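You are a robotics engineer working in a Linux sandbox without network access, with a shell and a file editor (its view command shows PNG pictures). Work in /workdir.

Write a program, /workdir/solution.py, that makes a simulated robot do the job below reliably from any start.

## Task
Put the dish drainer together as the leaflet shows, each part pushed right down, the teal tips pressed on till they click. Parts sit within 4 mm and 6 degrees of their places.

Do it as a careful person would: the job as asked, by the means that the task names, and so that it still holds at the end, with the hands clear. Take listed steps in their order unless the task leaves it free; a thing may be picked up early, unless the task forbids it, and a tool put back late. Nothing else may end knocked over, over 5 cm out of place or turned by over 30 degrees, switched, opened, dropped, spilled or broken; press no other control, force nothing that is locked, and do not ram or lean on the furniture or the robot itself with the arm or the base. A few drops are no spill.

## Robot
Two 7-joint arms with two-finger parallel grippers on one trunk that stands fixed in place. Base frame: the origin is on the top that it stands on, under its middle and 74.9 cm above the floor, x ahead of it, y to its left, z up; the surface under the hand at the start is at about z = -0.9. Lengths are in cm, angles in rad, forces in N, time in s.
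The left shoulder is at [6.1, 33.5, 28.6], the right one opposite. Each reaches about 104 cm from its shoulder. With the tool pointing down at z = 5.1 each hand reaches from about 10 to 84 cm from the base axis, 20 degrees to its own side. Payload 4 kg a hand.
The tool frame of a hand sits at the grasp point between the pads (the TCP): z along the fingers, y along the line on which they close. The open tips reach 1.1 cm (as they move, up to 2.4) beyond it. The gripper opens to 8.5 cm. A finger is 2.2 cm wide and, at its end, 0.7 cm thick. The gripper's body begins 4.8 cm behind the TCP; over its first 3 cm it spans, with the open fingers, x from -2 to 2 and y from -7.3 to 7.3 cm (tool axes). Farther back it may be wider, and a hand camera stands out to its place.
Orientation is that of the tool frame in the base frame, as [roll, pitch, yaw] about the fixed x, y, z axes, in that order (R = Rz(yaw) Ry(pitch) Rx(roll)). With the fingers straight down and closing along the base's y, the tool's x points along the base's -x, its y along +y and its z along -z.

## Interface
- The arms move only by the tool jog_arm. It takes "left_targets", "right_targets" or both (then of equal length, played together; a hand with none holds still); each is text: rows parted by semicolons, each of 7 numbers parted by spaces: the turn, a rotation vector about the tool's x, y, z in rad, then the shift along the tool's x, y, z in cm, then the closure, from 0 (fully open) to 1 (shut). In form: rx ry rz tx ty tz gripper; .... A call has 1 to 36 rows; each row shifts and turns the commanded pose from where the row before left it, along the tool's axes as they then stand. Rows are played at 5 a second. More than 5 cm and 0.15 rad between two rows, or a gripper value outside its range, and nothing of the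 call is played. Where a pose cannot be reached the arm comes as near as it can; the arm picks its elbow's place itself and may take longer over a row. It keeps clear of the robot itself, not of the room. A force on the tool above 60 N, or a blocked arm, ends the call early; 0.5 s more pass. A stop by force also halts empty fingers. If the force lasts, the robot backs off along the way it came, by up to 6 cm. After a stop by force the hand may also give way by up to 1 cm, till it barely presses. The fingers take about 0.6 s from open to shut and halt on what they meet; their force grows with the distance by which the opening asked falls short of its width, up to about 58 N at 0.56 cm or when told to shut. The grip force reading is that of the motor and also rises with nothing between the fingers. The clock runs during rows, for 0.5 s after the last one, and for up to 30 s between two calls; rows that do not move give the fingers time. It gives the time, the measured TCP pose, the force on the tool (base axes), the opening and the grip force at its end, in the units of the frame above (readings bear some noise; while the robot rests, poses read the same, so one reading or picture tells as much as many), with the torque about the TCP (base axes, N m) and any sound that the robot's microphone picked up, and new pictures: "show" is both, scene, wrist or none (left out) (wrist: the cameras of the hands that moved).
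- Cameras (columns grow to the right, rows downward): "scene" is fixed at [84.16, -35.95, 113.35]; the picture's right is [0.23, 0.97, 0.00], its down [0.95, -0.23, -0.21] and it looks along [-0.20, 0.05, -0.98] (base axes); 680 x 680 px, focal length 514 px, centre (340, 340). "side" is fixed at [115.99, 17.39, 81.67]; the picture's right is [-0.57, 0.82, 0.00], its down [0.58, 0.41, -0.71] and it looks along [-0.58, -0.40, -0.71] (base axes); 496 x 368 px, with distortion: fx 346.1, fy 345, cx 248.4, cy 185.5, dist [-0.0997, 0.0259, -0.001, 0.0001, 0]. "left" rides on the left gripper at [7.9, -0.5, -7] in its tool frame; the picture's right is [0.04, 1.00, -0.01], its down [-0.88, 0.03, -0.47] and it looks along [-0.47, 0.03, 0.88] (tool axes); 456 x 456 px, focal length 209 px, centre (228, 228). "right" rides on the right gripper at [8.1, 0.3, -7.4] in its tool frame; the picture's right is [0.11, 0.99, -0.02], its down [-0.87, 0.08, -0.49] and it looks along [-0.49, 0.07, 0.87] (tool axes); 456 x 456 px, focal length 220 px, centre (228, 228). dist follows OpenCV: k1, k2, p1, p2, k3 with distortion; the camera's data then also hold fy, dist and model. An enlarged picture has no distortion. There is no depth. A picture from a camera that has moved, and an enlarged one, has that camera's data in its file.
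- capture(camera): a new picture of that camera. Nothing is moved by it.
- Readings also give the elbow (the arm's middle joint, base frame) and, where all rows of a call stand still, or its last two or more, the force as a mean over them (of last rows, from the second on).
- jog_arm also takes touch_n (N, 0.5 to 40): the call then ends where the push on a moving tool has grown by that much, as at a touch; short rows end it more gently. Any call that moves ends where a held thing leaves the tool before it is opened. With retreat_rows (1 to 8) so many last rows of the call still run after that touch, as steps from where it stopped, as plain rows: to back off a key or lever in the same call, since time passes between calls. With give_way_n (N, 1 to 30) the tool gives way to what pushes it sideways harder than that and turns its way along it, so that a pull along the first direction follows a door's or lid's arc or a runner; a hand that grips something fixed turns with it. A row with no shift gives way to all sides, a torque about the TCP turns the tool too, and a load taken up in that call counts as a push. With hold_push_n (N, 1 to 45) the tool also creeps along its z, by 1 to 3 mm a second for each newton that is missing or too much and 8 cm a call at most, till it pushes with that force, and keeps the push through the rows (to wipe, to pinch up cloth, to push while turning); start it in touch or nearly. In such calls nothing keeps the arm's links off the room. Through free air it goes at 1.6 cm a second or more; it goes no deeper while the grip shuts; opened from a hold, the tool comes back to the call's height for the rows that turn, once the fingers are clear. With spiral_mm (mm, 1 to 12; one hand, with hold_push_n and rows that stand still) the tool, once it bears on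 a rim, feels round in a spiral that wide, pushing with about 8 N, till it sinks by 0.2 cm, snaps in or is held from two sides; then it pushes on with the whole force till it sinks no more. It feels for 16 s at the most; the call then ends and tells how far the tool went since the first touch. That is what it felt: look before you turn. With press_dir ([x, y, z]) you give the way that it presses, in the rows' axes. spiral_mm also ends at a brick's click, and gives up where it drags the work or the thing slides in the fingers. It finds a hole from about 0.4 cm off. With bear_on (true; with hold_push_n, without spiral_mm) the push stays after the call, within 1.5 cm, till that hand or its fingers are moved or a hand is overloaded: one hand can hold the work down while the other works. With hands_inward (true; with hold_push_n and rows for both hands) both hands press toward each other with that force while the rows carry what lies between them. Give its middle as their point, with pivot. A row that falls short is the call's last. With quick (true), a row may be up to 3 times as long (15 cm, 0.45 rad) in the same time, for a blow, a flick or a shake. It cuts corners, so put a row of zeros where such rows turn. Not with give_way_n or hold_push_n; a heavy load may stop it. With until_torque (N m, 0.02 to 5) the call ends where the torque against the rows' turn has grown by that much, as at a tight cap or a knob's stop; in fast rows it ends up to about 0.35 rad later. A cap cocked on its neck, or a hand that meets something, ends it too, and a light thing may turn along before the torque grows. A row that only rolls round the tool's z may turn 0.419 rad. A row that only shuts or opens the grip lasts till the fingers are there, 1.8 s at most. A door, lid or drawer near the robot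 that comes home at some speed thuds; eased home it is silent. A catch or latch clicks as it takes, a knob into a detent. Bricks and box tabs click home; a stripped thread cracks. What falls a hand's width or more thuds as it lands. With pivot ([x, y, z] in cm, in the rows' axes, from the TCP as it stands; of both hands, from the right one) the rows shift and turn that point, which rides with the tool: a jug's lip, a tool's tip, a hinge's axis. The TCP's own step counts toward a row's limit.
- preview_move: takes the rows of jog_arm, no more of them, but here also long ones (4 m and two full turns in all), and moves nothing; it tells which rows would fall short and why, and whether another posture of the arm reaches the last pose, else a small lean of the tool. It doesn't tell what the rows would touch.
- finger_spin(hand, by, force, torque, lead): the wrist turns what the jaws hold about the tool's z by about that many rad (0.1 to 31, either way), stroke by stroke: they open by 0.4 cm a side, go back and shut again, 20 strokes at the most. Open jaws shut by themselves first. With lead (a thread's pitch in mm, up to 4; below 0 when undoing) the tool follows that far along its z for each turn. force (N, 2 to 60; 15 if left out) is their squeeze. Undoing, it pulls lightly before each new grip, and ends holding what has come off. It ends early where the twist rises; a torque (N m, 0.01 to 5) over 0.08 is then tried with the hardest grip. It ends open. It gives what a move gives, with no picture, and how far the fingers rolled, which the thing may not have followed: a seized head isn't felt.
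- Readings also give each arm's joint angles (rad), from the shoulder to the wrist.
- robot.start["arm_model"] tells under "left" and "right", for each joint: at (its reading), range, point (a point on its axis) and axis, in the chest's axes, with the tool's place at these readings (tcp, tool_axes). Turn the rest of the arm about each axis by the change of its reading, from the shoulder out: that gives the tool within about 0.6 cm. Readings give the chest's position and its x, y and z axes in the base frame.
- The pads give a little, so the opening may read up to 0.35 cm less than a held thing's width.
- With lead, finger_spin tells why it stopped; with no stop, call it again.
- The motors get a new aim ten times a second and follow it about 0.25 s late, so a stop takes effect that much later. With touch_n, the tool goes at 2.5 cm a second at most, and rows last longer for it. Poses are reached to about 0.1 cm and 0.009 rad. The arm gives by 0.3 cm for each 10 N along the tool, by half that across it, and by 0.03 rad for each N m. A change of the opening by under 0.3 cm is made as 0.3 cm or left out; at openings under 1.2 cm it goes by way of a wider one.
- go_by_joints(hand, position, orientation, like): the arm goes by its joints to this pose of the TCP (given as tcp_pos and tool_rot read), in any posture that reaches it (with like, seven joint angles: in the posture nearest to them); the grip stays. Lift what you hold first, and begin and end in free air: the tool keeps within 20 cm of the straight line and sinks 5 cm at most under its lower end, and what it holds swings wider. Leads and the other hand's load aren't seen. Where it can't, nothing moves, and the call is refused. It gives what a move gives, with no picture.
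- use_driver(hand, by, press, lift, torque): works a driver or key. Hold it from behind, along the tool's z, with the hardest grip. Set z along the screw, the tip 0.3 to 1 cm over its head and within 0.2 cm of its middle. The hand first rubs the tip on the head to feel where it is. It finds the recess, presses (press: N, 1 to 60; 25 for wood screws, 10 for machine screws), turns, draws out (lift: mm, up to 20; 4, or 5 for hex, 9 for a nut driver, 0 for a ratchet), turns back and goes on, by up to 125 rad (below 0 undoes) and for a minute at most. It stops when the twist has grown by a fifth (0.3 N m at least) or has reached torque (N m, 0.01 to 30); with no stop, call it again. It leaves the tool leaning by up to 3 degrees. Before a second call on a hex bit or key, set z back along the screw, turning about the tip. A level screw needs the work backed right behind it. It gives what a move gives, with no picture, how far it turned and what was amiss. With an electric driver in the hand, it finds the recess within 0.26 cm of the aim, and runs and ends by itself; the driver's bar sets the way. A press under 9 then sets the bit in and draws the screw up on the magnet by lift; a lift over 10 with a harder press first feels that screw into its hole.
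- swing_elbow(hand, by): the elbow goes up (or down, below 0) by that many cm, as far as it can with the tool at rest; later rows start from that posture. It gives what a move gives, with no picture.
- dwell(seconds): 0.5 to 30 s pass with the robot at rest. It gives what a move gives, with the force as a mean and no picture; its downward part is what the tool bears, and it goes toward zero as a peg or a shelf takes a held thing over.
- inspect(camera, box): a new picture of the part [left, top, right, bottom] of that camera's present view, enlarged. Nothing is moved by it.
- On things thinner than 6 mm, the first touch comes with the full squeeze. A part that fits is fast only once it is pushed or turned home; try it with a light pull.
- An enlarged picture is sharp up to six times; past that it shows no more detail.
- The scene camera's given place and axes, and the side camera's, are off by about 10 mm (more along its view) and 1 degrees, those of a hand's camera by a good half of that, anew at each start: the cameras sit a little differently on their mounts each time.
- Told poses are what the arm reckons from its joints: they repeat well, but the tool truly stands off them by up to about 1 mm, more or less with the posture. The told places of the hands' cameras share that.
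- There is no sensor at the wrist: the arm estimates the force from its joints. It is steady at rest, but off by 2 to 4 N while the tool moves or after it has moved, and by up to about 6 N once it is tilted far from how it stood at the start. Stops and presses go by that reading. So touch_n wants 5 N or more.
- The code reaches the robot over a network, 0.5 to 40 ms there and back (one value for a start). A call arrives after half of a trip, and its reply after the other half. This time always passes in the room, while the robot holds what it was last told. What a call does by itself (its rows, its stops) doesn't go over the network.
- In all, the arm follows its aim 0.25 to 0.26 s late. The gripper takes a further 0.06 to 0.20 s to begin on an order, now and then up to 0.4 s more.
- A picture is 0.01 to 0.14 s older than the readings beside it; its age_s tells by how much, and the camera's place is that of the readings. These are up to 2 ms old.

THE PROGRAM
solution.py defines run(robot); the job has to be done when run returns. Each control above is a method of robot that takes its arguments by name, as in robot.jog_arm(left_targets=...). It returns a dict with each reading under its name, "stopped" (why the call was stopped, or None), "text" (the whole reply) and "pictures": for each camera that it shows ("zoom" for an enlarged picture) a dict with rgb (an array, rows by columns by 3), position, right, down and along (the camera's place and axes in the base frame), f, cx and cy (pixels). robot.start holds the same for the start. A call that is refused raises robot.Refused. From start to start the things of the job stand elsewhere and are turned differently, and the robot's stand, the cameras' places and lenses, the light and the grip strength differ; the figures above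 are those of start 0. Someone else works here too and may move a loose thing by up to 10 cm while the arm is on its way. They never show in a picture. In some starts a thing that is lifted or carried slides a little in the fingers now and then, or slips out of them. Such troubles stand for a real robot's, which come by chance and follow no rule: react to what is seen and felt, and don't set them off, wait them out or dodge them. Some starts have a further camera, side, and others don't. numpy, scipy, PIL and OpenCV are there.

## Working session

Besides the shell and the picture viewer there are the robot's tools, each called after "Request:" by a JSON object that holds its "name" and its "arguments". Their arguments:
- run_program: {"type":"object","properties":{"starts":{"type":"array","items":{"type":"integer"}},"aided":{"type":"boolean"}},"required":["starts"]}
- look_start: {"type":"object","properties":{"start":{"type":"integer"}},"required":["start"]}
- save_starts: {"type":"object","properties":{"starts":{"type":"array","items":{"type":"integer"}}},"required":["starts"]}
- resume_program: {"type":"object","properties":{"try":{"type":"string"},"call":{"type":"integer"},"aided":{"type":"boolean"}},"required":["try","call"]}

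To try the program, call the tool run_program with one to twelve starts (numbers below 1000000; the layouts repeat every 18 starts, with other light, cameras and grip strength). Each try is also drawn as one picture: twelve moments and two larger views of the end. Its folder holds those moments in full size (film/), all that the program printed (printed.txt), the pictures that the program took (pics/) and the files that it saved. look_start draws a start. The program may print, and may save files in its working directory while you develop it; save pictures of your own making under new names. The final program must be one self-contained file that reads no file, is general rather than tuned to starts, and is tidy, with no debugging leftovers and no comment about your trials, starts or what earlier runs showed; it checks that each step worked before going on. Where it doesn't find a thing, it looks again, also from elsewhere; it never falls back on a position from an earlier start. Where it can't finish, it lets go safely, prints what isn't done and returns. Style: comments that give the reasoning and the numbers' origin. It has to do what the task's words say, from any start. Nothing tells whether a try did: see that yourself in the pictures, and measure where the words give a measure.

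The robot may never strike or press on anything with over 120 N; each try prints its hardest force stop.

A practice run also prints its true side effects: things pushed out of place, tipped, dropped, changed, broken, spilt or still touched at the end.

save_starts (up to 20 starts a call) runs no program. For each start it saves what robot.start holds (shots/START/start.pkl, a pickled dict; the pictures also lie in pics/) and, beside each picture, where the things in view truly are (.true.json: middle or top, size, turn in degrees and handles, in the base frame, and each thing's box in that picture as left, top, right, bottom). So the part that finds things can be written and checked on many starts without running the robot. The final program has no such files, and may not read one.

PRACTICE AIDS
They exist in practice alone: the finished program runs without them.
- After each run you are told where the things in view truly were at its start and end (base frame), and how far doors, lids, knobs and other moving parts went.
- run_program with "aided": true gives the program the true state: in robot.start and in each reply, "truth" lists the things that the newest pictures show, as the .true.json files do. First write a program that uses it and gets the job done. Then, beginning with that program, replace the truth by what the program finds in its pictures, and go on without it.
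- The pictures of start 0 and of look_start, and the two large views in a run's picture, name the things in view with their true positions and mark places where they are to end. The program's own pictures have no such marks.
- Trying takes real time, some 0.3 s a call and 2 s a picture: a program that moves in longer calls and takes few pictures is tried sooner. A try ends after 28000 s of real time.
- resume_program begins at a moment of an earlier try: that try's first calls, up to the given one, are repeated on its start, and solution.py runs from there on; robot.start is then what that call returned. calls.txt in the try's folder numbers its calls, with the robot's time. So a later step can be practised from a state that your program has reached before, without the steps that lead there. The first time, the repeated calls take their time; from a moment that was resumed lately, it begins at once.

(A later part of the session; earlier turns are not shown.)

```bash
cd /workdir && cat src/e_search.py src/f_robot.py
```

```text
# --------------------------------------------------------------------------
# Finding things from scratch. The views are laid onto level planes, and each
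# thing's outline is tried there at every place and yaw. The edge fit above then
# refines the best guesses and tells the true ones from the false.
# --------------------------------------------------------------------------

CELL, DIRECTIONS = 0.2, 16      # the planes' grid (half a wire's radius), and edge directions told apart


class Planes:
    """Level slices through what some views show round a middle, out to a half size."""

    def __init__(self, views, middle, half):
        self.views, self.cache = views, {}
        self.corner = np.asarray(middle[:2], float) - half
        self.size = tuple(int(v) for v in np.broadcast_to(2 * np.asarray(half) / CELL, 2))

    def slice(self, feature, height):
        """An array [y, x]: the mean log blue, or how far from dark or teal the least such view is.

        A point inside a dark part looks dark from everywhere, so the last two carve out the parts.
        """
        layers = []
        for view in self.views:
            lens = np.array([[view.f, 0, view.middle[0] - 0.5], [0, view.f, view.middle[1] - 0.5], [0, 0, 1]])
            plane = np.array([[CELL, 0, self.corner[0]], [0, CELL, self.corner[1]], [0, 0, height], [0, 0, 1]])
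            red, green, blue = np.moveaxis(view.log_rgb, 2, 0)
            image = red - green if feature == "teal" else red if feature == "dark" else blue
            layers.append(cv2.warpPerspective(image, lens @ inverse(view.frame)[:3] @ plane, self.size,
                                              flags=cv2.INTER_LINEAR | cv2.WARP_INVERSE_MAP, borderValue=np.nan))
        if feature != "blue":
            return np.fmax.reduce(layers)
        count = np.isfinite(layers).sum(0)
        return np.where(count > 0, np.nansum(layers, 0) / np.maximum(count, 1), np.nan).astype(np.float32)

    def edge_maps(self, feature, height):
        """For each direction, how clearly the slice rises that way near each second cell (0 to 1)."""
        key = feature, round(height, 1)
        if key not in self.cache:
            layer = self.slice(*key)
            rise = np.nan_to_num([cv2.Sobel(layer, -1, 1, 0), cv2.Sobel(layer, -1, 0, 1)]) / 4
            size = np.hypot(*rise) + 1e-6
            clear = size ** 2 / (size ** 2 + (0.06 if feature == "blue" else 0.15) ** 2)
            maps = []
            for angle in np.arange(DIRECTIONS, dtype=np.float32) * 2 * np.pi / DIRECTIONS:
                agree = np.maximum((rise[0] * np.cos(angle) + rise[1] * np.sin(angle)) / size - 0.7, 0) / 0.3
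                maps.append(cv2.dilate(clear * agree, np.ones((3, 3)))[::2, ::2])
            # Print and grain rise every way; taking off the mean leaves them no credit.
            self.cache[key] = np.array(maps) - np.mean(maps, 0)
        return self.cache[key]

    def guesses(self, feature, points, ways, yaws, count):
        """The best (score, pose) for an outline given as points and the ways in which the slice rises."""
        pad = int(length(points[:, :2]).max() / (2 * CELL)) + 2
        maps = {z: np.pad(self.edge_maps(feature, z), ((0, 0), (pad, pad), (pad, pad))) for z in set(points[:, 2])}
        rows, columns = np.array(maps[points[0, 2]].shape[1:]) - 2 * pad
        scores = np.zeros((len(yaws), rows, columns), np.float32)
        for score, yaw in zip(scores, yaws):
            cells = np.round(apply(turned(z=yaw), points)[:, :2] / (2 * CELL)).astype(int) + pad
            bins = np.round((np.arctan2(ways[:, 1], ways[:, 0]) + yaw) * DIRECTIONS / (2 * np.pi)).astype(int)
            for (x, y), z, direction in zip(cells, points[:, 2], bins % DIRECTIONS):
                score += maps[z][direction, y:y + rows, x:x + columns]
        best = scores.max(0) / len(points)
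        peaks = np.argwhere(best == ndimage.maximum_filter(best, 5))
        peaks = peaks[np.argsort(-best[tuple(peaks.T)])[:count]]
        return [(best[y, x], pose((*self.corner + np.array([x, y]) * 2 * CELL, 0), (0, 0, yaws[scores[:, y, x].argmax()])))
                for y, x in peaks]

    def flat_guesses(self, kind, scale, table, yaws=np.arange(0, 2 * np.pi, 0.03), count=1):
        """Guesses for the base or a tray, by the rims and holes that show from above."""
        edges = Edges(SHAPES[kind].at(pose((0, 0, table)), scale), [], 500 * UP, 1.3)
        points = np.c_[edges.place[:, :2], edges.place[:, 2].round(1)]
        found = self.guesses("blue", points, edges.out * edges.sign[:, None], yaws, count)
        return [(score, raised(frame, table)) for score, frame in found]

    def standing_guesses(self, kind, scale, floor):
        """Guesses for a part that stands upright on a floor, by its cross-sections at a few heights."""
        solid_holder = Shape.of([box((-2.8, -4.5, 0), (2.8, 4.5, HEIGHT["holder"]), TEAL)])
        shape = (solid_holder if kind == "holder" else SHAPES[kind]).at(pose((0, 0, floor)), scale)
        height = HEIGHT[kind] * scale
        levels = floor + (np.array([height / 2]) if kind == "tip" else np.arange(height - 0.4, 2.5, -2.0))
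        _, place, tangent, off_face, _ = shape.outline(500 * UP, 0.5)
        ways = unit(np.cross(tangent, UP))
        ways *= np.sign((ways * off_face).sum(1))[:, None]
        points = np.concatenate([np.c_[place[:, :2], np.full(len(place), z)] for z in levels])
        ways = np.tile(ways, (len(levels), 1))
        on_rim = (shape.distance(points - 0.12 * ways) < 0) & (shape.distance(points + 0.3 * ways) > 0.2)
        yaws = [0.0] if kind in ROUND_KINDS else np.arange(0, np.pi, 0.07)
        found = self.guesses("teal" if kind in TEAL_KINDS else "dark", points[on_rim], ways[on_rim], yaws, 40)
        return [raised(frame, floor) for score, frame in found if score > 0.15]

    def strays(self, kind, scene):
        """A grid [x, y, z], 2 cells fine: 1 in unknown things of a part's colour, -1 in known things."""
        heights = scene.table + np.arange(-1, 36) * 2 * CELL
        teal = np.clip((-0.12 - np.nan_to_num([self.slice("teal", z) for z in heights])) / 0.25, 0, 1)
        if kind in TEAL_KINDS:
            grid = teal
        else:   # Black is what is darker than its surroundings, and not much wider than the part.
            disc = cv2.getStructuringElement(cv2.MORPH_ELLIPSE, (41, 41) if kind == "divider" else (13, 13))
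            dark = np.array([self.slice("dark", z) for z in heights])
            dark = np.array([cv2.morphologyEx(layer, cv2.MORPH_BLACKHAT, disc)
                             for layer in np.nan_to_num(dark, nan=np.nanmedian(dark))])
            grid = dark ** 2 / (dark ** 2 + 0.4 ** 2) * (1 - teal)
        grid = ndimage.maximum_filter(grid, (1, 3, 3))[:, ::2, ::2].T.copy()
        origin = np.append(self.corner, heights[0])
        cells = origin + np.moveaxis(np.indices(grid.shape), 0, -1) * 2 * CELL
        for thing in scene.things:
            near = (length(cells - thing.frame[:3, 3]) < (19 if thing.kind in FLAT_KINDS else 12)) & (not thing.hand)
            near &= cells[..., 2] < scene.shape(thing).corners()[:, 2].max() + 1
            gap = np.concatenate([scene.shape(thing).distance(part) for part in np.array_split(cells[near], 20)])
            halo = -0.1 if thing.kind in FLAT_KINDS else 0.5     # the views carve a known part out too large
            grid[near] = np.minimum(grid[near], np.select([gap < -0.1, gap < halo], [-1, 0], 1))
        grid[..., 0] = -1
        return origin, grid

    def fallen_guesses(self, kind, scene, count):
        """Guesses for a part in any pose, by how well it fills what no known thing accounts for.

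        Many poses are thrown at such cells, half of them level, and the best climb uphill at random.
        """
        origin, grid = self.strays(kind, scene)
        seeds = origin + np.argwhere(grid > 0.5) * 2 * CELL
        if not len(seeds):
            return []
        random, throws = np.random.default_rng(0), 200_000
        from_middle = inverse(scene.middle(kind))
        core = random.permutation(SHAPES[kind].at(from_middle, scene.scale).skin(0.8))[:40, :3]

        def placed(turns, middles):
            return core @ turns.as_matrix().transpose(0, 2, 1) + middles[:, None]

        def fill(turns, middles):
            cells = (placed(turns, middles) - origin) / (2 * CELL)
            # Views from above leave heights vague; of equal poses the lowest is the likeliest.
            return ndimage.map_coordinates(grid, cells.T, order=1, cval=-1).mean(0) - 0.015 * (middles[:, 2] - scene.table)

        angles = Rotation.from_quat(random.normal(size=(throws, 4))).as_euler("xyz")
        angles[::2, :2] = np.round(angles[::2, :2] / (np.pi / 2)) * np.pi / 2
        turns = Rotation.from_euler("xyz", angles)
        middles = random.choice(seeds, throws) - turns.apply(random.choice(core, throws))
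        best = np.argsort(-fill(turns, middles))[:3000:5]
        turns, middles = turns[best], middles[best]
        scores = fill(turns, middles)
        for stride in np.geomspace(1, 0.1, 150):
            new_turns = Rotation.from_rotvec(random.normal(0, 0.2 * stride, middles.shape)) * turns
            new_middles = middles + random.normal(0, 0.6 * stride, middles.shape)
            new_scores = fill(new_turns, new_middles)
            better = (new_scores > scores)[:, None]
            turns = Rotation.from_quat(np.where(better, new_turns.as_quat(), turns.as_quat()))
            middles, scores = np.where(better, new_middles, middles), np.maximum(scores, new_scores)
        points, chosen = placed(turns, middles), []
        for i in np.argsort(-scores):
            if len(chosen) < count and scores[i] > 0.25 and all(
                    length(points[i][:, None] - points[k]).min(1).max() > (2.5 if kind == "holder" else 1.3) for k in chosen):
                chosen.append(i)
        D("   guesses", kind, scores[chosen].round(2))
        return [pose(middles[i], turns[i].as_matrix()) @ from_middle for i in chosen]


# --------------------------------------------------------------------------
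# The robot: arms, paths and cameras.
# --------------------------------------------------------------------------

WIDE = 8.5              # the gripper's full opening
UPPER_ARM, FOREARM, WRIST_TO_TCP = 42.1, 31.4, 30.95    # from the arm model
ARM_FOLD, ARM_REACH = 27.0, 71.0    # shoulder to wrist, 2.5 cm short of what the elbow allows
JOINT_STIFFNESS = np.array([860.0] * 4 + [370.0] * 3)   # N m / rad, from how the tool gives under a push
AXIAL_GIVE = 0.03       # cm / N along the tool, as stated for the robot
TOUCH = 9.0             # N; the force reading is off by up to 4 N either way in motion
ROW_SHIFT, ROW_TURN, ROWS_A_CALL = 4.5, 0.14, 36    # a little under jog_arm's limits


class Trouble(Exception):
    """A step did not go as planned."""


class OutOfReach(Trouble):
    """An arm fell short of a pose in its present posture."""


def pointing_down(place, yaw, lean=0.0, roll=0.0):
    """A tool pose with the camera toward yaw; lean swings the finger tips to the camera's side."""
    return pose(place, (0, 0, yaw)) @ turned(x=np.pi) @ turned(y=lean) @ turned(x=roll)


def upright(tool, height):
    return pointing_down((*tool[:2, 3], height), yaw_of(tool))


class Arm:
    def __init__(self, rig, side, model, chest):
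        self.rig, self.side = rig, side
        self.zero, self.limits = np.array(model["at"]), np.array(model["range"])
        self.points = apply(chest, model["point"])
        self.axes = unit(np.array(model["axis"]) @ chest[:3, :3].T)
        self.zero_tool = chest @ pose(model["tcp"], Rotation.from_matrix(np.array(model["tool_axes"]).T).as_matrix())
        self.shoulder = np.append(self.points[0, :2], self.points[1, 2])
        self.asked_opening, self.push = min(self.opening, WIDE), 0.0
        # Rows add to the commanded pose, which is not told. It is kept here as the running
        # mean of the readings, each of which scatters round it by some 0.4 mm.
        self.aim, self.readings_in_aim = self.tool, 1

    def reading(self, name):
        return self.rig.state[f"{self.side}_{name}"]

    @property
    def tool(self):
        return pose(self.reading("tcp_pos"), Rotation.from_euler("xyz", self.reading("tool_rot")).as_matrix())

    @property
    def joints(self):
        return np.array(self.reading("joint angles"))

    @property
    def opening(self):
        return self.reading("gripper_width")

    # ---- Kinematics

    def chain(self, joints):
        """The tool's pose and each joint's point and axis at these angles."""
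        frame, points, axes = np.eye(4), [], []
        for point, axis, change in zip(self.points, self.axes, joints - self.zero):
            points.append(apply(frame, point))
            axes.append(frame[:3, :3] @ axis)
            turn = cv2.Rodrigues(axis * change)[0]
            frame = frame @ pose(point - turn @ point, turn)
        return frame @ self.zero_tool, np.array(points), np.array(axes)

    def slope(self, joints):
        """The tool's pose, and how it shifts (m) and turns for each radian of each joint."""
        tool, points, axes = self.chain(joints)
        return tool, np.r_[np.cross(axes, tool[:3, 3] - points).T / 100, axes.T]

    def bearing(self, place):
        return np.arctan2(*(np.asarray(place)[1::-1] - self.shoulder[1::-1]))

    def twist(self, tool):
        """The camera's yaw off straight outward; the last joint is about mid-range at 0."""
        return wrap(yaw_of(tool) - self.bearing(tool[:3, 3]))

    def stretch(self, tool):
        return length(apply(tool, [0, 0, -WRIST_TO_TCP]) - self.shoulder)

    def reaches(self, tool):
        """Whether no joint is near its end, and the upper arm rises enough to pass over a leaflet."""
        if abs(self.twist(tool)) > 2.6 or length((self.within_reach(tool) - tool)[:3, 3]) > 0.15:
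            return False
        joints = self.upright_posture(tool)
        return joints[1] < 1.2 and (abs(joints[4:]) < self.limits[4:, 1] - 0.15).all()

    def within_reach(self, tool):
        """The pose, shifted level toward or away from the shoulder if the arm needs that."""
        *level, height = apply(tool, [0, 0, -WRIST_TO_TCP]) - self.shoulder
        nearest, farthest = np.sqrt(np.maximum(np.square([ARM_FOLD, ARM_REACH]) - height ** 2, 24 ** 2))
        level, outward = np.array(level), unit(tool[:2, 3] - self.shoulder[:2])
        shift = outward * max(nearest - level @ outward, 0) - unit(level) * max(length(level) - farthest, 0)
        return pose((*shift, 0)) @ tool

    def upright_posture(self, tool):
        """The joint angles for a pose, with the elbow straight up and the forearm least rolled."""
        wrist = apply(tool, [0, 0, -WRIST_TO_TCP])
        span, bearing, links = self.stretch(tool), self.bearing(wrist), np.array([UPPER_ARM, FOREARM])
        corners = np.arccos(np.clip((links ** 2 + span ** 2 - links[::-1] ** 2) / (2 * links * span), -1, 1))
        upper, fore = np.arccos((wrist - self.shoulder)[2] / span) + corners * [-1, 1]      # from the vertical
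        hand = turned(y=-fore) @ turned(z=-bearing) @ tool
        roll = wrap(2 * np.arctan2(hand[1, 2], hand[0, 2])) / 2
        hand, sense = turned(z=-roll) @ hand, np.sign(self.axes[0, 2])     # the arms are mirror images
        return np.array([sense * bearing, upper, 0, fore - upper, -sense * roll,
                         np.arctan2(hand[0, 2], hand[2, 2]), sense * np.arctan2(hand[1, 0], -hand[1, 1])])

    def sag(self, joints):
        """How much higher the elbow could stand with the hand where it is."""
        shoulder, elbow, wrist = self.chain(joints)[1][[1, 3, 5]]
        line = unit(wrist - shoulder)
        spoke = elbow - shoulder - (elbow - shoulder) @ line * line
        return length(spoke) * length(line[:2]) - spoke[2]

    def postures(self, path, joints=None):
        """The joint angles along a path; like the controller, by the least joint motion."""
        joints, out = self.joints if joints is None else joints, []
        for goal in path:
            for _ in range(3):
                tool, slope = self.slope(joints)
                miss = np.r_[(goal[:3, 3] - tool[:3, 3]) / 100, turn_of(goal @ inverse(tool))]
                joints = joints + slope.T @ np.linalg.solve(slope @ slope.T + 1e-5 * np.eye(6), miss)
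            out.append(joints)
        return np.array(out)

    def skeleton(self, joints):
        """Points along the arm, from the shoulder to the finger tips and out to the camera."""
        tool, points, _ = self.chain(joints)
        corners = [points[1], points[3], points[5], tool[:3, 3], apply(tool, [7, 0, -10])]
        return np.concatenate([np.linspace(a, b, 7) for a, b in zip(corners, corners[1:])])

    def path(self, goals, start=None, pace=ROW_SHIFT):
        """Poses one row apart through the goals. Yaw turns the way round that the last joint allows."""
        poses, here = [], self.aim if start is None else start
        for goal in goals:
            spin = (self.twist(goal) + self.bearing(goal[:3, 3])) - (self.twist(here) + self.bearing(here[:3, 3]))
            if abs(wrap(spin)) < 0.2:
                spin = wrap(spin)
            rest = turn_of(inverse(here) @ turned(z=-spin) @ goal)
            shift = goal[:3, 3] - here[:3, 3]
            count = int(np.ceil(max(length(shift) / pace, (abs(spin) + length(rest)) / ROW_TURN, 1e-6)))
            poses += [pose(here[:3, 3] + share * shift, (turned(z=share * spin) @ here @ turned(*share * rest))[:3, :3])
                      for share in np.arange(1, count + 1) / count]
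            here = goal
        return poses

    # ---- Motion

    def play(self, poses, **options):
        """Command the poses, one a row. Returns why that was stopped, or None."""
        steps = [inverse(a) @ b for a, b in zip([self.aim] + poses, poses)]
        rows = [" ".join(f"{v:.5f}" for v in (*turn_of(step), *step[:3, 3], 1 - self.asked_opening / WIDE))
                for step in steps]
        self.aim = poses[-1]
        for first in range(0, len(rows), ROWS_A_CALL):
            targets = {f"{self.side}_targets": "; ".join(rows[first:first + ROWS_A_CALL])}
            stopped = self.rig.call("jog_arm", **targets, **options)["stopped"]
            if stopped:
                self.aim, self.readings_in_aim = self.tool, 0
                return stopped
        return None

    def move(self, *goals, opening=None, pace=ROW_SHIFT, rest=0):
        """Go through free air by the goals, then rest for some rows."""
        if opening is not None:
            self.asked_opening = float(np.clip(opening, 0, WIDE))
        poses = self.path(goals or [self.aim], pace=pace)
        poses += poses[-1:] * rest
        while poses:
            # Left to itself the elbow drifts sideways and down on long turns, so these are broken to raise it.
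            count = next((i for i, joints in enumerate(self.postures(poses)) if i > 5 and self.sag(joints) > 7), len(poses))
            stopped, poses = self.play(poses[:count]), poses[count:]
            miss = inverse(self.aim) @ self.tool
            self.readings_in_aim = 1 if length(miss[:3, 3]) > 0.25 else min(self.readings_in_aim + 1, 6)
            self.aim = self.aim @ pose(miss[:3, 3] / self.readings_in_aim, turn_of(miss) / self.readings_in_aim)
            if stopped:
                raise Trouble(f"the {self.side} arm {stopped}")
            if length(miss[:3, 3]) > 1.5 or length(turn_of(miss)) > 0.06:
                self.aim, self.readings_in_aim = self.tool, 1
                raise OutOfReach(f"the {self.side} arm did not reach its goal")
            if count > 5 and self.sag(self.joints) > 4:
                D("  SWING", self.side, "%.1f" % self.sag(self.joints), self.joints)
                self.rig.call("swing_elbow", hand=self.side, by=self.sag(self.joints))
                D("  swung", "%.1f" % self.sag(self.joints), self.joints, (self.tool - self.aim)[:3, 3])

    def settle(self, goal):
        """After a stop the commanded pose is unknown: read it off, then go to the goal from there."""
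        for _ in range(0 if self.readings_in_aim else 2):
            self.move(goal)

    def lower(self, goal, way=UP, pace=0.5):
        """Come down a line to a goal or to a touch. Returns by how much the tool stays short.

        Friction in the joints can pass for a touch, so only a second stop at the same spot counts.
        """
        short = np.inf
        while self.play(self.path([goal], pace=pace), touch_n=TOUCH):
            last, short = short, (self.tool - goal)[:3, 3] @ way
            self.aim = pose(short * way) @ goal     # a stop leaves the commanded pose on its line
            if short > last - 0.15 or short < 0.1:
                return min(short, last)
        return (self.tool - goal)[:3, 3] @ way

    def bear(self, force):
        """Push straight down with a force for about a second; 0 eases off.

        The joints give like springs, so a plain push would also shove the work sideways by a
        third of the force. The aim is shifted and turned by just what they will give.
        """
        tool, slope = self.slope(self.joints)
        shift, turn = (slope @ (slope[2] / JOINT_STIFFNESS)).reshape(2, 3)
        shift = (100 * shift + AXIAL_GIVE * tool[2, 2] * tool[:3, 2]) * [1, 1, 0]
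        # The push closes about half of its gap in each row, and the rows keep step with it.
        changes = (self.push - force) * np.array([0.4, 0.7, 0.9, 1, 1])
        poses = [pose(self.aim[:3, 3] + by * shift, (turned(*by * turn) @ self.aim)[:3, :3]) for by in changes]
        stopped = self.play(poses, hold_push_n=max(force, 1), press_dir=(-self.aim[2, :3]).tolist())
        self.push = 0 if stopped else force
        self.aim, self.readings_in_aim = raised(self.aim, self.tool[2, 3] - self.aim[2, 3]), 0

    def travel(self, goal, height, **settings):
        """Go up to a height if below it, across with the hand upright, and down to the goal."""
        over = [self.within_reach(upright(end, height)) for end in (self.aim, goal) if end[2, 3] < height - 0.5]
        try:
            self.move(*over, goal, rest=1, **settings)
        except OutOfReach:      # a joint has wound up; going by the joints may sink by 5 cm
            if self.aim[2, 3] < height - 0.5:
                self.unwind(self.within_reach(upright(self.aim, height + 5)))
            self.unwind(self.within_reach(upright(goal, max(height + 5, goal[2, 3]))))
            self.move(goal, rest=1)

    def grip(self, opening):
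        self.asked_opening = float(np.clip(opening, 0, WIDE))
        self.play([self.aim] * 2)

    def unwind(self, tool):
        """Go to a pose by the joints, ending with the elbow up and the wrist untwisted."""
        reply = self.rig.call("go_by_joints", hand=self.side, position=tool[:3, 3].tolist(),
                              orientation=Rotation.from_matrix(tool[:3, :3]).as_euler("xyz").tolist(),
                              like=self.upright_posture(tool).tolist())
        self.aim, self.readings_in_aim = self.tool, 1
        if reply["stopped"]:
            raise Trouble(f"the {self.side} arm stopped: {reply['stopped']}")

    # ---- Looking

    def looking_at(self, target, eye, yaw):
        """The tool pose that puts the camera at eye and has the target clear of the fingers."""
        bracket = self.rig.scene.brackets[self.side]
        way = apply(turned(z=-yaw), unit(np.asarray(target) - eye))
        # The camera itself looks 0.5 rad toward the fingers; the free part of its picture is
        # centred 0.2 rad short of that. Sideways its wide angle covers half of the slant.
        lean = np.clip(np.arctan2(way[0], -way[2]) + 0.3, -0.55, 0.75)
        tool = pointing_down((0, 0, 0), yaw, lean, 0.5 * np.arcsin(way[1]))
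        return pose(eye - apply(tool, bracket[:3, 3])) @ tool


class Rig:
    """The robot with its latest readings."""

    def __init__(self, robot, scene):
        self.robot, self.scene, self.state = robot, scene, dict(robot.start)
        chest = pose(self.state["chest position"])
        self.arms = {side: Arm(self, side, robot.start["arm_model"][side], chest) for side in ("left", "right")}
        self.lenses = {side: View(robot.start["pictures"][side], side, scene.mounts, None, None) for side in self.arms}
        self.clicks = 0     # how many the microphone has picked up
        for side, arm in self.arms.items():
            scene.brackets[side] = inverse(arm.tool) @ self.lenses[side].told

    def other(self, arm):
        return self.arms["left" if arm.side == "right" else "right"]

    def frame_of(self, thing):
        return self.arms[thing.hand].tool @ thing.frame if thing.hand else thing.frame

    def call(self, name, **arguments):
        try:
            reply = getattr(self.robot, name)(**arguments)
        except self.robot.Refused as refusal:
            raise Trouble(f"{name} was refused: {refusal}") from refusal
        self.state.update(reply)
        self.clicks += any(sound in str(reply.get("heard")) for sound in ("snap", "click"))
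        return reply

    def shape(self):
        """Both arms as they stand, a millimetre stouter, to tell what they hide."""
        shapes = []
        for side, arm in self.arms.items():
            _, points, _ = arm.chain(arm.joints)
            shapes += [self.scene.hand(side, arm.opening).at(arm.tool),
                       Shape.of([rod(points[a], points[b], 6, ROUGH) for a, b in ((1, 3), (3, 5))])]
        whole = Shape.joined(shapes)
        whole.half = whole.half + 0.1
        return whole

    def lens(self, camera):
        """The camera's whole field as it now stands."""
        self.lenses[camera].told = self.arms[camera].tool @ self.scene.brackets[camera]
        return self.lenses[camera]

    def sees(self, camera, point):
        """Whether a point is well within a camera's field, with no part of the robot close before it."""
        lens = self.lens(camera)
        ring = point + 6 * np.array([[0, 0, 0], [1, 0, 0], [-1, 0, 0], [0, 1, 0], [0, -1, 0], [0, 0, 2]])
        own_hand = self.scene.hand(camera, self.arms[camera].opening).at(self.arms[camera].tool)
        return bool(lens.holds(lens.project(ring), 10).all() and (own_hand.cast(lens.eye, unit(ring - lens.eye))[0] < 0).all())

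    def look(self, camera, points=None, margin=1.0, finest=None):
        """Enlarged views that hold the points (or the whole field).

        With finest, the part is split into tiles till a pixel spans no more than that many cm.
        """
        lens = self.lens(camera)
        size = np.array(lens.rgb.shape[1::-1], float)
        low, high, depth = np.zeros(2), size, 50.0
        if points is not None:
            depths = apply(inverse(lens.frame), points)[:, 2]
            if depths.min() < 1:
                return []
            pixels, depth = lens.project(points), np.median(depths)
            low = np.maximum(pixels.min(0) - margin * lens.f / depth, 0)
            high = np.minimum(pixels.max(0) + margin * lens.f / depth, size)
            if (high - low).min() < 4:
                return []
        side = min((high - low).max(), size.min())
        if finest:
            side /= np.ceil(side * depth / lens.f / size.min() / finest)
        counts = np.ceil((high - low) / side - 0.01).astype(int)
        side = np.clip(side * 1.04, size.max() / 6, size.min())     # sharp up to six times
        views, tools, robot = [], {name: arm.tool for name, arm in self.arms.items()}, self.shape()
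        for tile in np.ndindex(*counts):
            corner = np.clip(low + (high - low) * (np.array(tile) + 0.5) / counts - side / 2, 0, size - side)
            reply = self.call("inspect", camera=camera, box=[int(v) for v in (*corner, *corner + side)])
            views.append(View(reply["pictures"]["zoom"], camera, self.scene.mounts, tools, robot))
        for view in views:
            view.station = camera, self.state["t"]
        return views
```

```bash
cd /workdir && cat src/g_survey.py
```

```text
# --------------------------------------------------------------------------
# Surveying the table with the hand cameras.
# --------------------------------------------------------------------------

OVER_LEAFLET = 32.0     # a TCP height that clears the standing leaflet (26 cm) and all else
OVER_KIT = 13.0         # the height above the table that clears all parts, loose or fitted

MOUNT_ERROR = np.repeat([0.8, 0.012], 3)    # the hand cameras' stated error
FOUND, SURE = 0.5, 0.72     # the shares of its edges that a thing has to show: at least, and to leave no doubt

# Camera stations round a target: cm outward, cm to the left, twist of the hand, height.
# Calibration needs both twists to tell the mount from the base's place, and several heights for the scale.
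CALIBRATION_STATIONS = [(-8, 0, 0.0, 50), (2, 0, -1.3, 36), (16, 0, 0.0, 40), (2, 0, 1.3, 36), (6, 0, 0.0, 25)]
SEARCH_STATIONS = [(0, 24, 0.8, 41), (20, 0, 0.0, 41), (0, -24, -0.8, 41), (-14, 0, 0.0, 43), (0, 0, 0.0, 41)]


def settling(thing, across=0.5, up=0.003, tilt=1e-4, yaw=0.1):
    """The leeway of a thing that stays on its support. Only the divider can rock, in its stand."""
    if thing.kind == "divider" and tilt_of(thing.frame) < 0.2:
        return np.array([across, across, up, 0.1 * across, tilt, yaw]), pose(UP)
    return leeway(across, up, tilt, yaw, pose((0, 0, HEIGHT.get(thing.kind, 0) / 2), thing.frame[:3, :3].T))


def showing(thing):
    """Wood on a table of any colour shows fewer of its edges than the parts do."""
    return 0.6 if thing.kind in TRAYS else 1.0


class Survey:
    def __init__(self, rig):
        self.rig, self.scene = rig, rig.scene
        self.fresh = False  # whether nothing has been taken since the last search

    # ---- Getting about

    @staticmethod
    def home(arm):
        """Out to the arm's own side, clear of the work and of the other arm."""
        side = np.sign(arm.shoulder[1])
        return pointing_down(arm.shoulder + [28, side * 26, 11], side * 0.75)

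    def park(self, arm):
        if length(arm.aim[:3, 3] - self.home(arm)[:3, 3]) > 2:
            arm.travel(self.home(arm), OVER_LEAFLET + 6)     # with room for a held part
        if abs(wrap(arm.joints[[2, 4]])).max() > 0.4:
            arm.unwind(self.home(arm))

    def views_from(self, arm, stations, points, finest):
        """Look at some points from stations round them."""
        self.park(self.rig.other(arm))
        target, views = (points.min(0) + points.max(0)) / 2, []
        for outward, left, twist, height in stations:
            eye = np.append(target[:2], height) + apply(turned(z=arm.bearing(target)), [outward, left, 0])
            for _ in range(3):
                tool = arm.within_reach(arm.looking_at(target, eye, arm.bearing(eye) + twist))
                eye = apply(tool, self.scene.brackets[arm.side][:3, 3])
            over_target = max(length(end[:2, 3] - target[:2]) for end in (arm.aim, tool)) < 12
            arm.travel(tool, 0 if over_target else OVER_LEAFLET, opening=WIDE)
            views = self.rig.look(arm.side, points, 2.0, finest) + views    # the last, central station leads
        return views

    # ---- The base, the cameras and the trays

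    def begin(self):
        """Find the base, calibrate both cameras on it, then find the trays and what stands on them."""
        rig, scene = self.rig, self.scene
        for arm in rig.arms.values():
            arm.move(arm.within_reach(raised(arm.aim, 42 - arm.aim[2, 3])), opening=WIDE)
        lookouts = {side: [] for side in rig.arms}
        for ahead, aside in ((45, 22), (52, 35), (35, 16)):
            for side, arm in rig.arms.items():
                arm.unwind(pointing_down((ahead, aside * np.sign(arm.shoulder[1]), 44), 0, 0.3))
            latest = {side: rig.look(side, finest=0.13) for side in rig.arms}
            for side in rig.arms:
                lookouts[side] += latest[side]
            if self.find_base(latest):
                break
        else:
            raise Trouble("the drainer's base was not found")
        self.calibrate()
        for kind in TRAYS:
            self.find_tray(kind, lookouts.values())
        for tray in scene.all("peg tray") + scene.all("hoop tray"):
            self.search(tray.frame[:3, 3], [kind for kind in KIT if ("hoop" in kind) == ("hoop" in tray.kind)])
        if any(map(self.missing, KIT)):
            self.recount(scene.base.frame[:3, 3])

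    def find_base(self, lookouts):
        """Seek the base in each camera's views by itself, as the cameras do not yet agree."""
        guesses = []
        for views in lookouts.values():
            planes = Planes(views, (52, 0), np.array([36, 56]))
            guesses += [(*planes.flat_guesses("base", scale, -0.5)[0], scale, views)
                        for scale in np.arange(0.88, 1.12, 0.03)]
        for score, frame, self.scene.scale, views in sorted(guesses, key=lambda guess: -guess[0])[:3]:
            base = Thing("base", frame)
            share, _ = self.scene.fit({base: leeway(1, 0.3, 0.02, 0.05)}, views, FROM_GUESS, scale=True)[base]
            D("base guess", round(score, 2), round(share, 2), self.scene.scale, frame[:3, 3], yaw_of(frame))
            if share > FOUND:
                base.frame = pose(base.frame[:3, 3], (0, 0, yaw_of(base.frame)))
                self.scene.things.append(base)
                return True
        return False

    def calibrate(self):
        """Find how each camera truly sits, and the kit's scale, from views of the level base."""
        rig, scene, base = self.rig, self.scene, self.scene.base
        for arm in rig.arms.values():
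            views = self.views_from(arm, CALIBRATION_STATIONS, scene.balls([base], 5)[:, :3], 0.06)
            stations = [list(group) for _, group in itertools.groupby(views, lambda view: view.station)]
            views = [view for station in stations if self.lock_on(station) for view in station]
            free, mount = {base: leeway(2, 2, 1e-4, 0.05)}, (arm.side, MOUNT_ERROR)
            scene.fit(free, views, FROM_NEAR[2:], 0.03, mount, scale=True)
            D("CAL0", scene.scale * 30, base.frame[:3, 3], scene.mounts[arm.side][:3, 3], turn_of(scene.mounts[arm.side]))
            # The finger tips in the picture tie the camera to the place that matters most.
            pads = Thing("pads", np.eye(4))
            pads.hand = arm.side
            views += rig.look(arm.side, SHAPES["pads"].at(arm.tool).skin(2)[:, :3])
            result = scene.fit(free | {pads: None}, views, FROM_NEAR, 0.03, mount, scale=True)
            D("CAL1", scene.scale * 30, base.frame[:3, 3], scene.mounts[arm.side][:3, 3], turn_of(scene.mounts[arm.side]), np.array(list(result.values()))[:, 0], len(views))
            if result[base][0] < 0.7:
                raise Trouble(f"the {arm.side} camera could not be calibrated")
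            self.park(arm)

    def lock_on(self, views):
        """Turn and shift a camera station until the base that it sees falls on the known one."""
        scene, base = self.scene, self.scene.base
        yaws = yaw_of(base.frame) + np.arange(-0.06, 0.07, 0.02)
        planes = Planes(views, base.frame[:3, 3], 24)
        _, seen = max((planes.flat_guesses("base", scene.scale, scene.table + step, yaws)[0] for step in (-1.5, 0, 1.5)),
                      key=lambda guess: guess[0])
        seen = Thing("base", seen)
        scene.things.remove(base)
        share, _ = scene.fit({seen: leeway(1, 1, 0.02, 0.05)}, views, FROM_GUESS)[seen]
        scene.things.append(base)
        for view in views:
            view.shift = inverse(view.frame) @ base.frame @ inverse(seen.frame) @ view.frame
        D("lock", round(share, 2), views[0].shift[:3, 3])
        return share > 0.7

    def follow_base(self, views):
        """Fit the base to these views, seeking it round its last place if it has been moved."""
        scene, base, last = self.scene, self.scene.base, self.scene.base.frame
        free = {base: leeway(0.5, 0.02, 1e-4, 0.03)}
        share, _ = scene.fit(free, views, FROM_GUESS, sway=0.1)[base]
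        if share > SURE:
            return True
        D("  BASE LOST", share)
        fits = [(share, base.frame)]
        yaws = yaw_of(last) + np.arange(-0.9, 0.9, 0.03)
        planes = Planes([view for view in views if view.camera == views[0].camera], last[:3, 3], 32)
        for _, guess in planes.flat_guesses("base", scene.scale, scene.table, yaws, 3):
            scene.put(base, guess)
            for view in views:
                view.shift = np.eye(4)
            fits.append((scene.fit(free, views, FROM_GUESS, sway=0.1)[base][0], base.frame))
        share, frame = max(fits, key=lambda fit: fit[0])
        D("  base refound", share, (frame - last)[:3, 3], yaw_of(frame) - yaw_of(last))
        scene.put(base, frame if share > FOUND else last)
        return share > FOUND

    def find_tray(self, kind, lookouts):
        """A tray only tells where to look first and what is in the fingers' way."""
        guesses = [(*guess, views) for views in lookouts for guess in
                   Planes(views, views[0].eye, 52).flat_guesses(kind, self.scene.scale, self.scene.table, count=2)]
        for score, frame, views in sorted(guesses, key=lambda guess: -guess[0]):
            if self.missing(kind):
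                self.admit(*self.fit_standing(kind, frame, views), FOUND)

    # ---- The parts

    def missing(self, kind):
        return KIT.get(kind, 1) - len(self.scene.all(kind))

    def admit(self, share, count, thing, least):
        """Add a thing to the scene if one is missing, and it shows enough of its edges and has room."""
        if self.missing(thing.kind) and share > least * showing(thing) and count >= 30 and self.scene.overlap(thing) < 0.25:
            D("  FOUND" if tilt_of(thing.frame) > 0.1 or least < SURE and thing.kind in KIT else "  confirm", thing.kind, round(share, 2), count, thing.frame[:3, 3], "up", thing.frame[2, :3])
            self.scene.things.append(thing)

    def recount(self, spot):
        """Search round a spot, then ever farther afield, until every part is accounted for."""
        ring = [spot + apply(turned(z=angle), [26, 0, 0]) for angle in np.arange(6) * np.pi / 3]
        flats = sorted((thing.frame[:3, 3] for thing in self.scene.all(*FLAT_KINDS)), key=lambda at: length(at - spot))
        searched, doubtful = [], []
        for middle in [spot, *flats[:2], *ring, *flats[2:]]:
            if middle[0] > 20 and all(length(middle[:2] - other[:2]) > 9 for other in searched):
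                searched.append(middle)
                doubtful += self.search(middle, KIT)
                if not any(map(self.missing, KIT)):
                    return
        for fit in sorted(doubtful, key=lambda fit: -fit[0]):
            self.admit(*fit, FOUND)

    def search(self, middle, kinds, half=15):
        """Look at a square of the table from five sides, with the nearest free hand."""
        free = [arm for arm in self.rig.arms.values() if all(thing.hand != arm.side for thing in self.scene.things)]
        arm = min(free, key=lambda arm: length(middle - arm.shoulder))
        corners = np.array(list(itertools.product((-half, half), (-half, half), (0, 8))))
        corners = np.append(middle[:2], self.scene.table) + apply(turned(z=arm.bearing(middle)), corners)
        views = self.views_from(arm, SEARCH_STATIONS, corners, 0.07)
        D("SEARCH", middle[:2].round(3).tolist(), min(v.n for v in views), len(views))
        self.review(views, middle, half)
        self.fresh = True
        return self.find_parts(views, Planes(views, middle, half + 6), kinds)

    def review(self, views, middle, half):
        """Bring the known things round a middle up to date, and forget those that are gone."""
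        scene, free = self.scene, {}
        if length(scene.base.frame[:2, 3] - middle[:2]) < half + 10 and self.follow_base(views):
            free[scene.base] = None
        for thing in scene.all(*TRAYS) + scene.loose():
            if length(thing.frame[:2, 3] - middle[:2]) < 1.4 * half:
                last = thing.frame
                share, count = scene.locate(thing, settling(thing), views)
                if share > FOUND * showing(thing) and count >= 40:
                    free[thing] = settling(thing)
                elif count >= 40:
                    D("  gone?", thing.kind, round(share, 2), count, last[:3, 3])
                    scene.things.remove(thing)
                else:
                    thing.frame = last
        scene.fit(free, views, FROM_NEAR, sway=0.05)
        for kind in TRAYS:
            if self.missing(kind):
                self.find_tray(kind, [views])

    def find_parts(self, views, planes, kinds):
        """Add the missing parts that clearly show. Returns all fits, for those that only may."""
        scene, standing, fallen = self.scene, [], []
        for kind in filter(self.missing, kinds):
            for frame in planes.standing_guesses(kind, scene.scale, scene.table + TRAY_FLOOR * scene.scale):
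                if self.missing(kind):
                    standing.append(self.fit_standing(kind, frame, views))
                    self.admit(*standing[-1], SURE)
        for kind in filter(self.missing, kinds):
            fits = [self.fit_fallen(kind, frame, views) for frame in planes.fallen_guesses(kind, scene, 8)]
            for fit in sorted(fits, key=lambda fit: -evidence(*fit[:2])):
                D("   fallen", kind, round(fit[0], 2), fit[1], (fit[2].frame @ scene.middle(kind))[:3, 3], "up", fit[2].frame[2, :3], "overlap %.2f gap %.2f" % (scene.overlap(fit[2]), scene.above_floor(fit[2])))
                self.admit(*fit, SURE)
            fallen += fits
        for fit in sorted(standing, key=lambda fit: -fit[0]):     # these may have lost their feet in a shadow
            self.admit(*fit, (FOUND + SURE) / 2)
        return standing + fallen

    def fit_standing(self, kind, guess, views):
        """Fit an upright thing from a guess, if there is room for it. Returns share, count, thing."""
        thing = Thing(kind, guess)
        return *(self.scene.locate(thing, settling(thing), views) if self.scene.overlap(thing) < 0.6 else (0, 0)), thing

    def fit_fallen(self, kind, guess, views):
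        """Fit a part from a rough guess that leaves open which end is which. Returns share, count, part."""
        scene, middle = self.scene, self.scene.middle(kind)
        if kind == "tip":
            turns = [turned(), turned(x=np.pi)] + [turned(z=k * np.pi / 4) @ turned(x=np.pi / 2) for k in range(8)]
            starts = [pose((guess @ middle)[:3, 3]) @ turn @ inverse(middle) for turn in turns]
        else:
            ways = {"holder": 4, "divider": 2, "peg": 2}.get(kind, 1)
            starts = [guess @ about(middle, turned(x=2 * np.pi * k / ways)) for k in range(ways)]
        parts = [Thing(kind, frame) for frame in starts]
        play = 0.2 if kind == "tip" else 0.08
        fits = [(*scene.locate(part, leeway(0.4, 0.4, play, play, middle), views), part) for part in parts]
        share, count, part = max(fits, key=lambda fit: evidence(*fit[:2]))

        # Most parts come to rest flat on a floor, which gives their tilt and height more exactly.
        up = part.frame[2, :3]
        if kind in ROUND_KINDS:     # spun so that its x axis is level
            part.frame, up = part.frame @ turned(z=-np.arctan2(up[0], up[1])), np.array([0, length(up[:2]), up[2]])
        face = np.sign(up) * (abs(up) == abs(up).max())
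        if face @ up > np.cos(2 * play) and abs(scene.above_floor(part)) < 0.5:
            flat = Thing(kind, part.frame @ about(middle, turned(*unit(np.cross(face, up)) * np.arccos(min(face @ up, 1)))))
            flat.frame = raised(flat.frame, -scene.above_floor(flat))
            fit = scene.locate(flat, settling(flat, 0.2), views)
            if fit[0] > share - 0.06:
                return max(fit[0], share), fit[1], flat
        return share, count, part

    def free_spot(self, arm):
        """The plainest patch of table, 20 cm wide, between an arm and the tray on its side."""
        scene, side = self.scene, np.sign(arm.shoulder[1])
        middle = np.array([max(scene.base.frame[0, 3] - 22, 28), scene.base.frame[1, 3] + 40 * side, scene.table])
        self.park(self.rig.other(arm))
        eye = np.append(middle[:2], OVER_LEAFLET + 16)
        arm.travel(arm.within_reach(arm.looking_at(middle, eye, arm.bearing(middle))), OVER_LEAFLET + 6)
        planes = Planes(self.rig.look(arm.side), middle, 26)
        layers = np.array([planes.slice(feature, scene.table) for feature in ("blue", "teal")])
        bare = np.nanmedian(layers[:, 80:-80, 80:-80], (1, 2), keepdims=True)
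        odd = ndimage.uniform_filter(np.nan_to_num(abs(layers - bare), nan=0.1).sum(0), int(20 / CELL))
        taken = scene.balls([thing for thing in scene.things if not thing.hand], 2)[:, :2]

        def cost(spot):
            x, y = ((spot[:2] - planes.corner) / CELL).astype(int)
            return (odd[y, x] + 0.004 * length(spot - middle) + 0.05 * max(0, 10 - length(taken - spot[:2]).min())
                    + 0.015 * max(0, 36 - length(spot[:2] - arm.shoulder[:2]))
                    + 0.03 * max(0, 38 - abs(spot[1] - scene.base.frame[1, 3])))    # toward the leaflet

        spot = min((middle + [x, y, 0] for x in range(-10, 15, 2) for y in range(-8, 15, 2)), key=cost)
        D("  SPOT", arm.side, spot, round(cost(spot), 2))
        return spot
```

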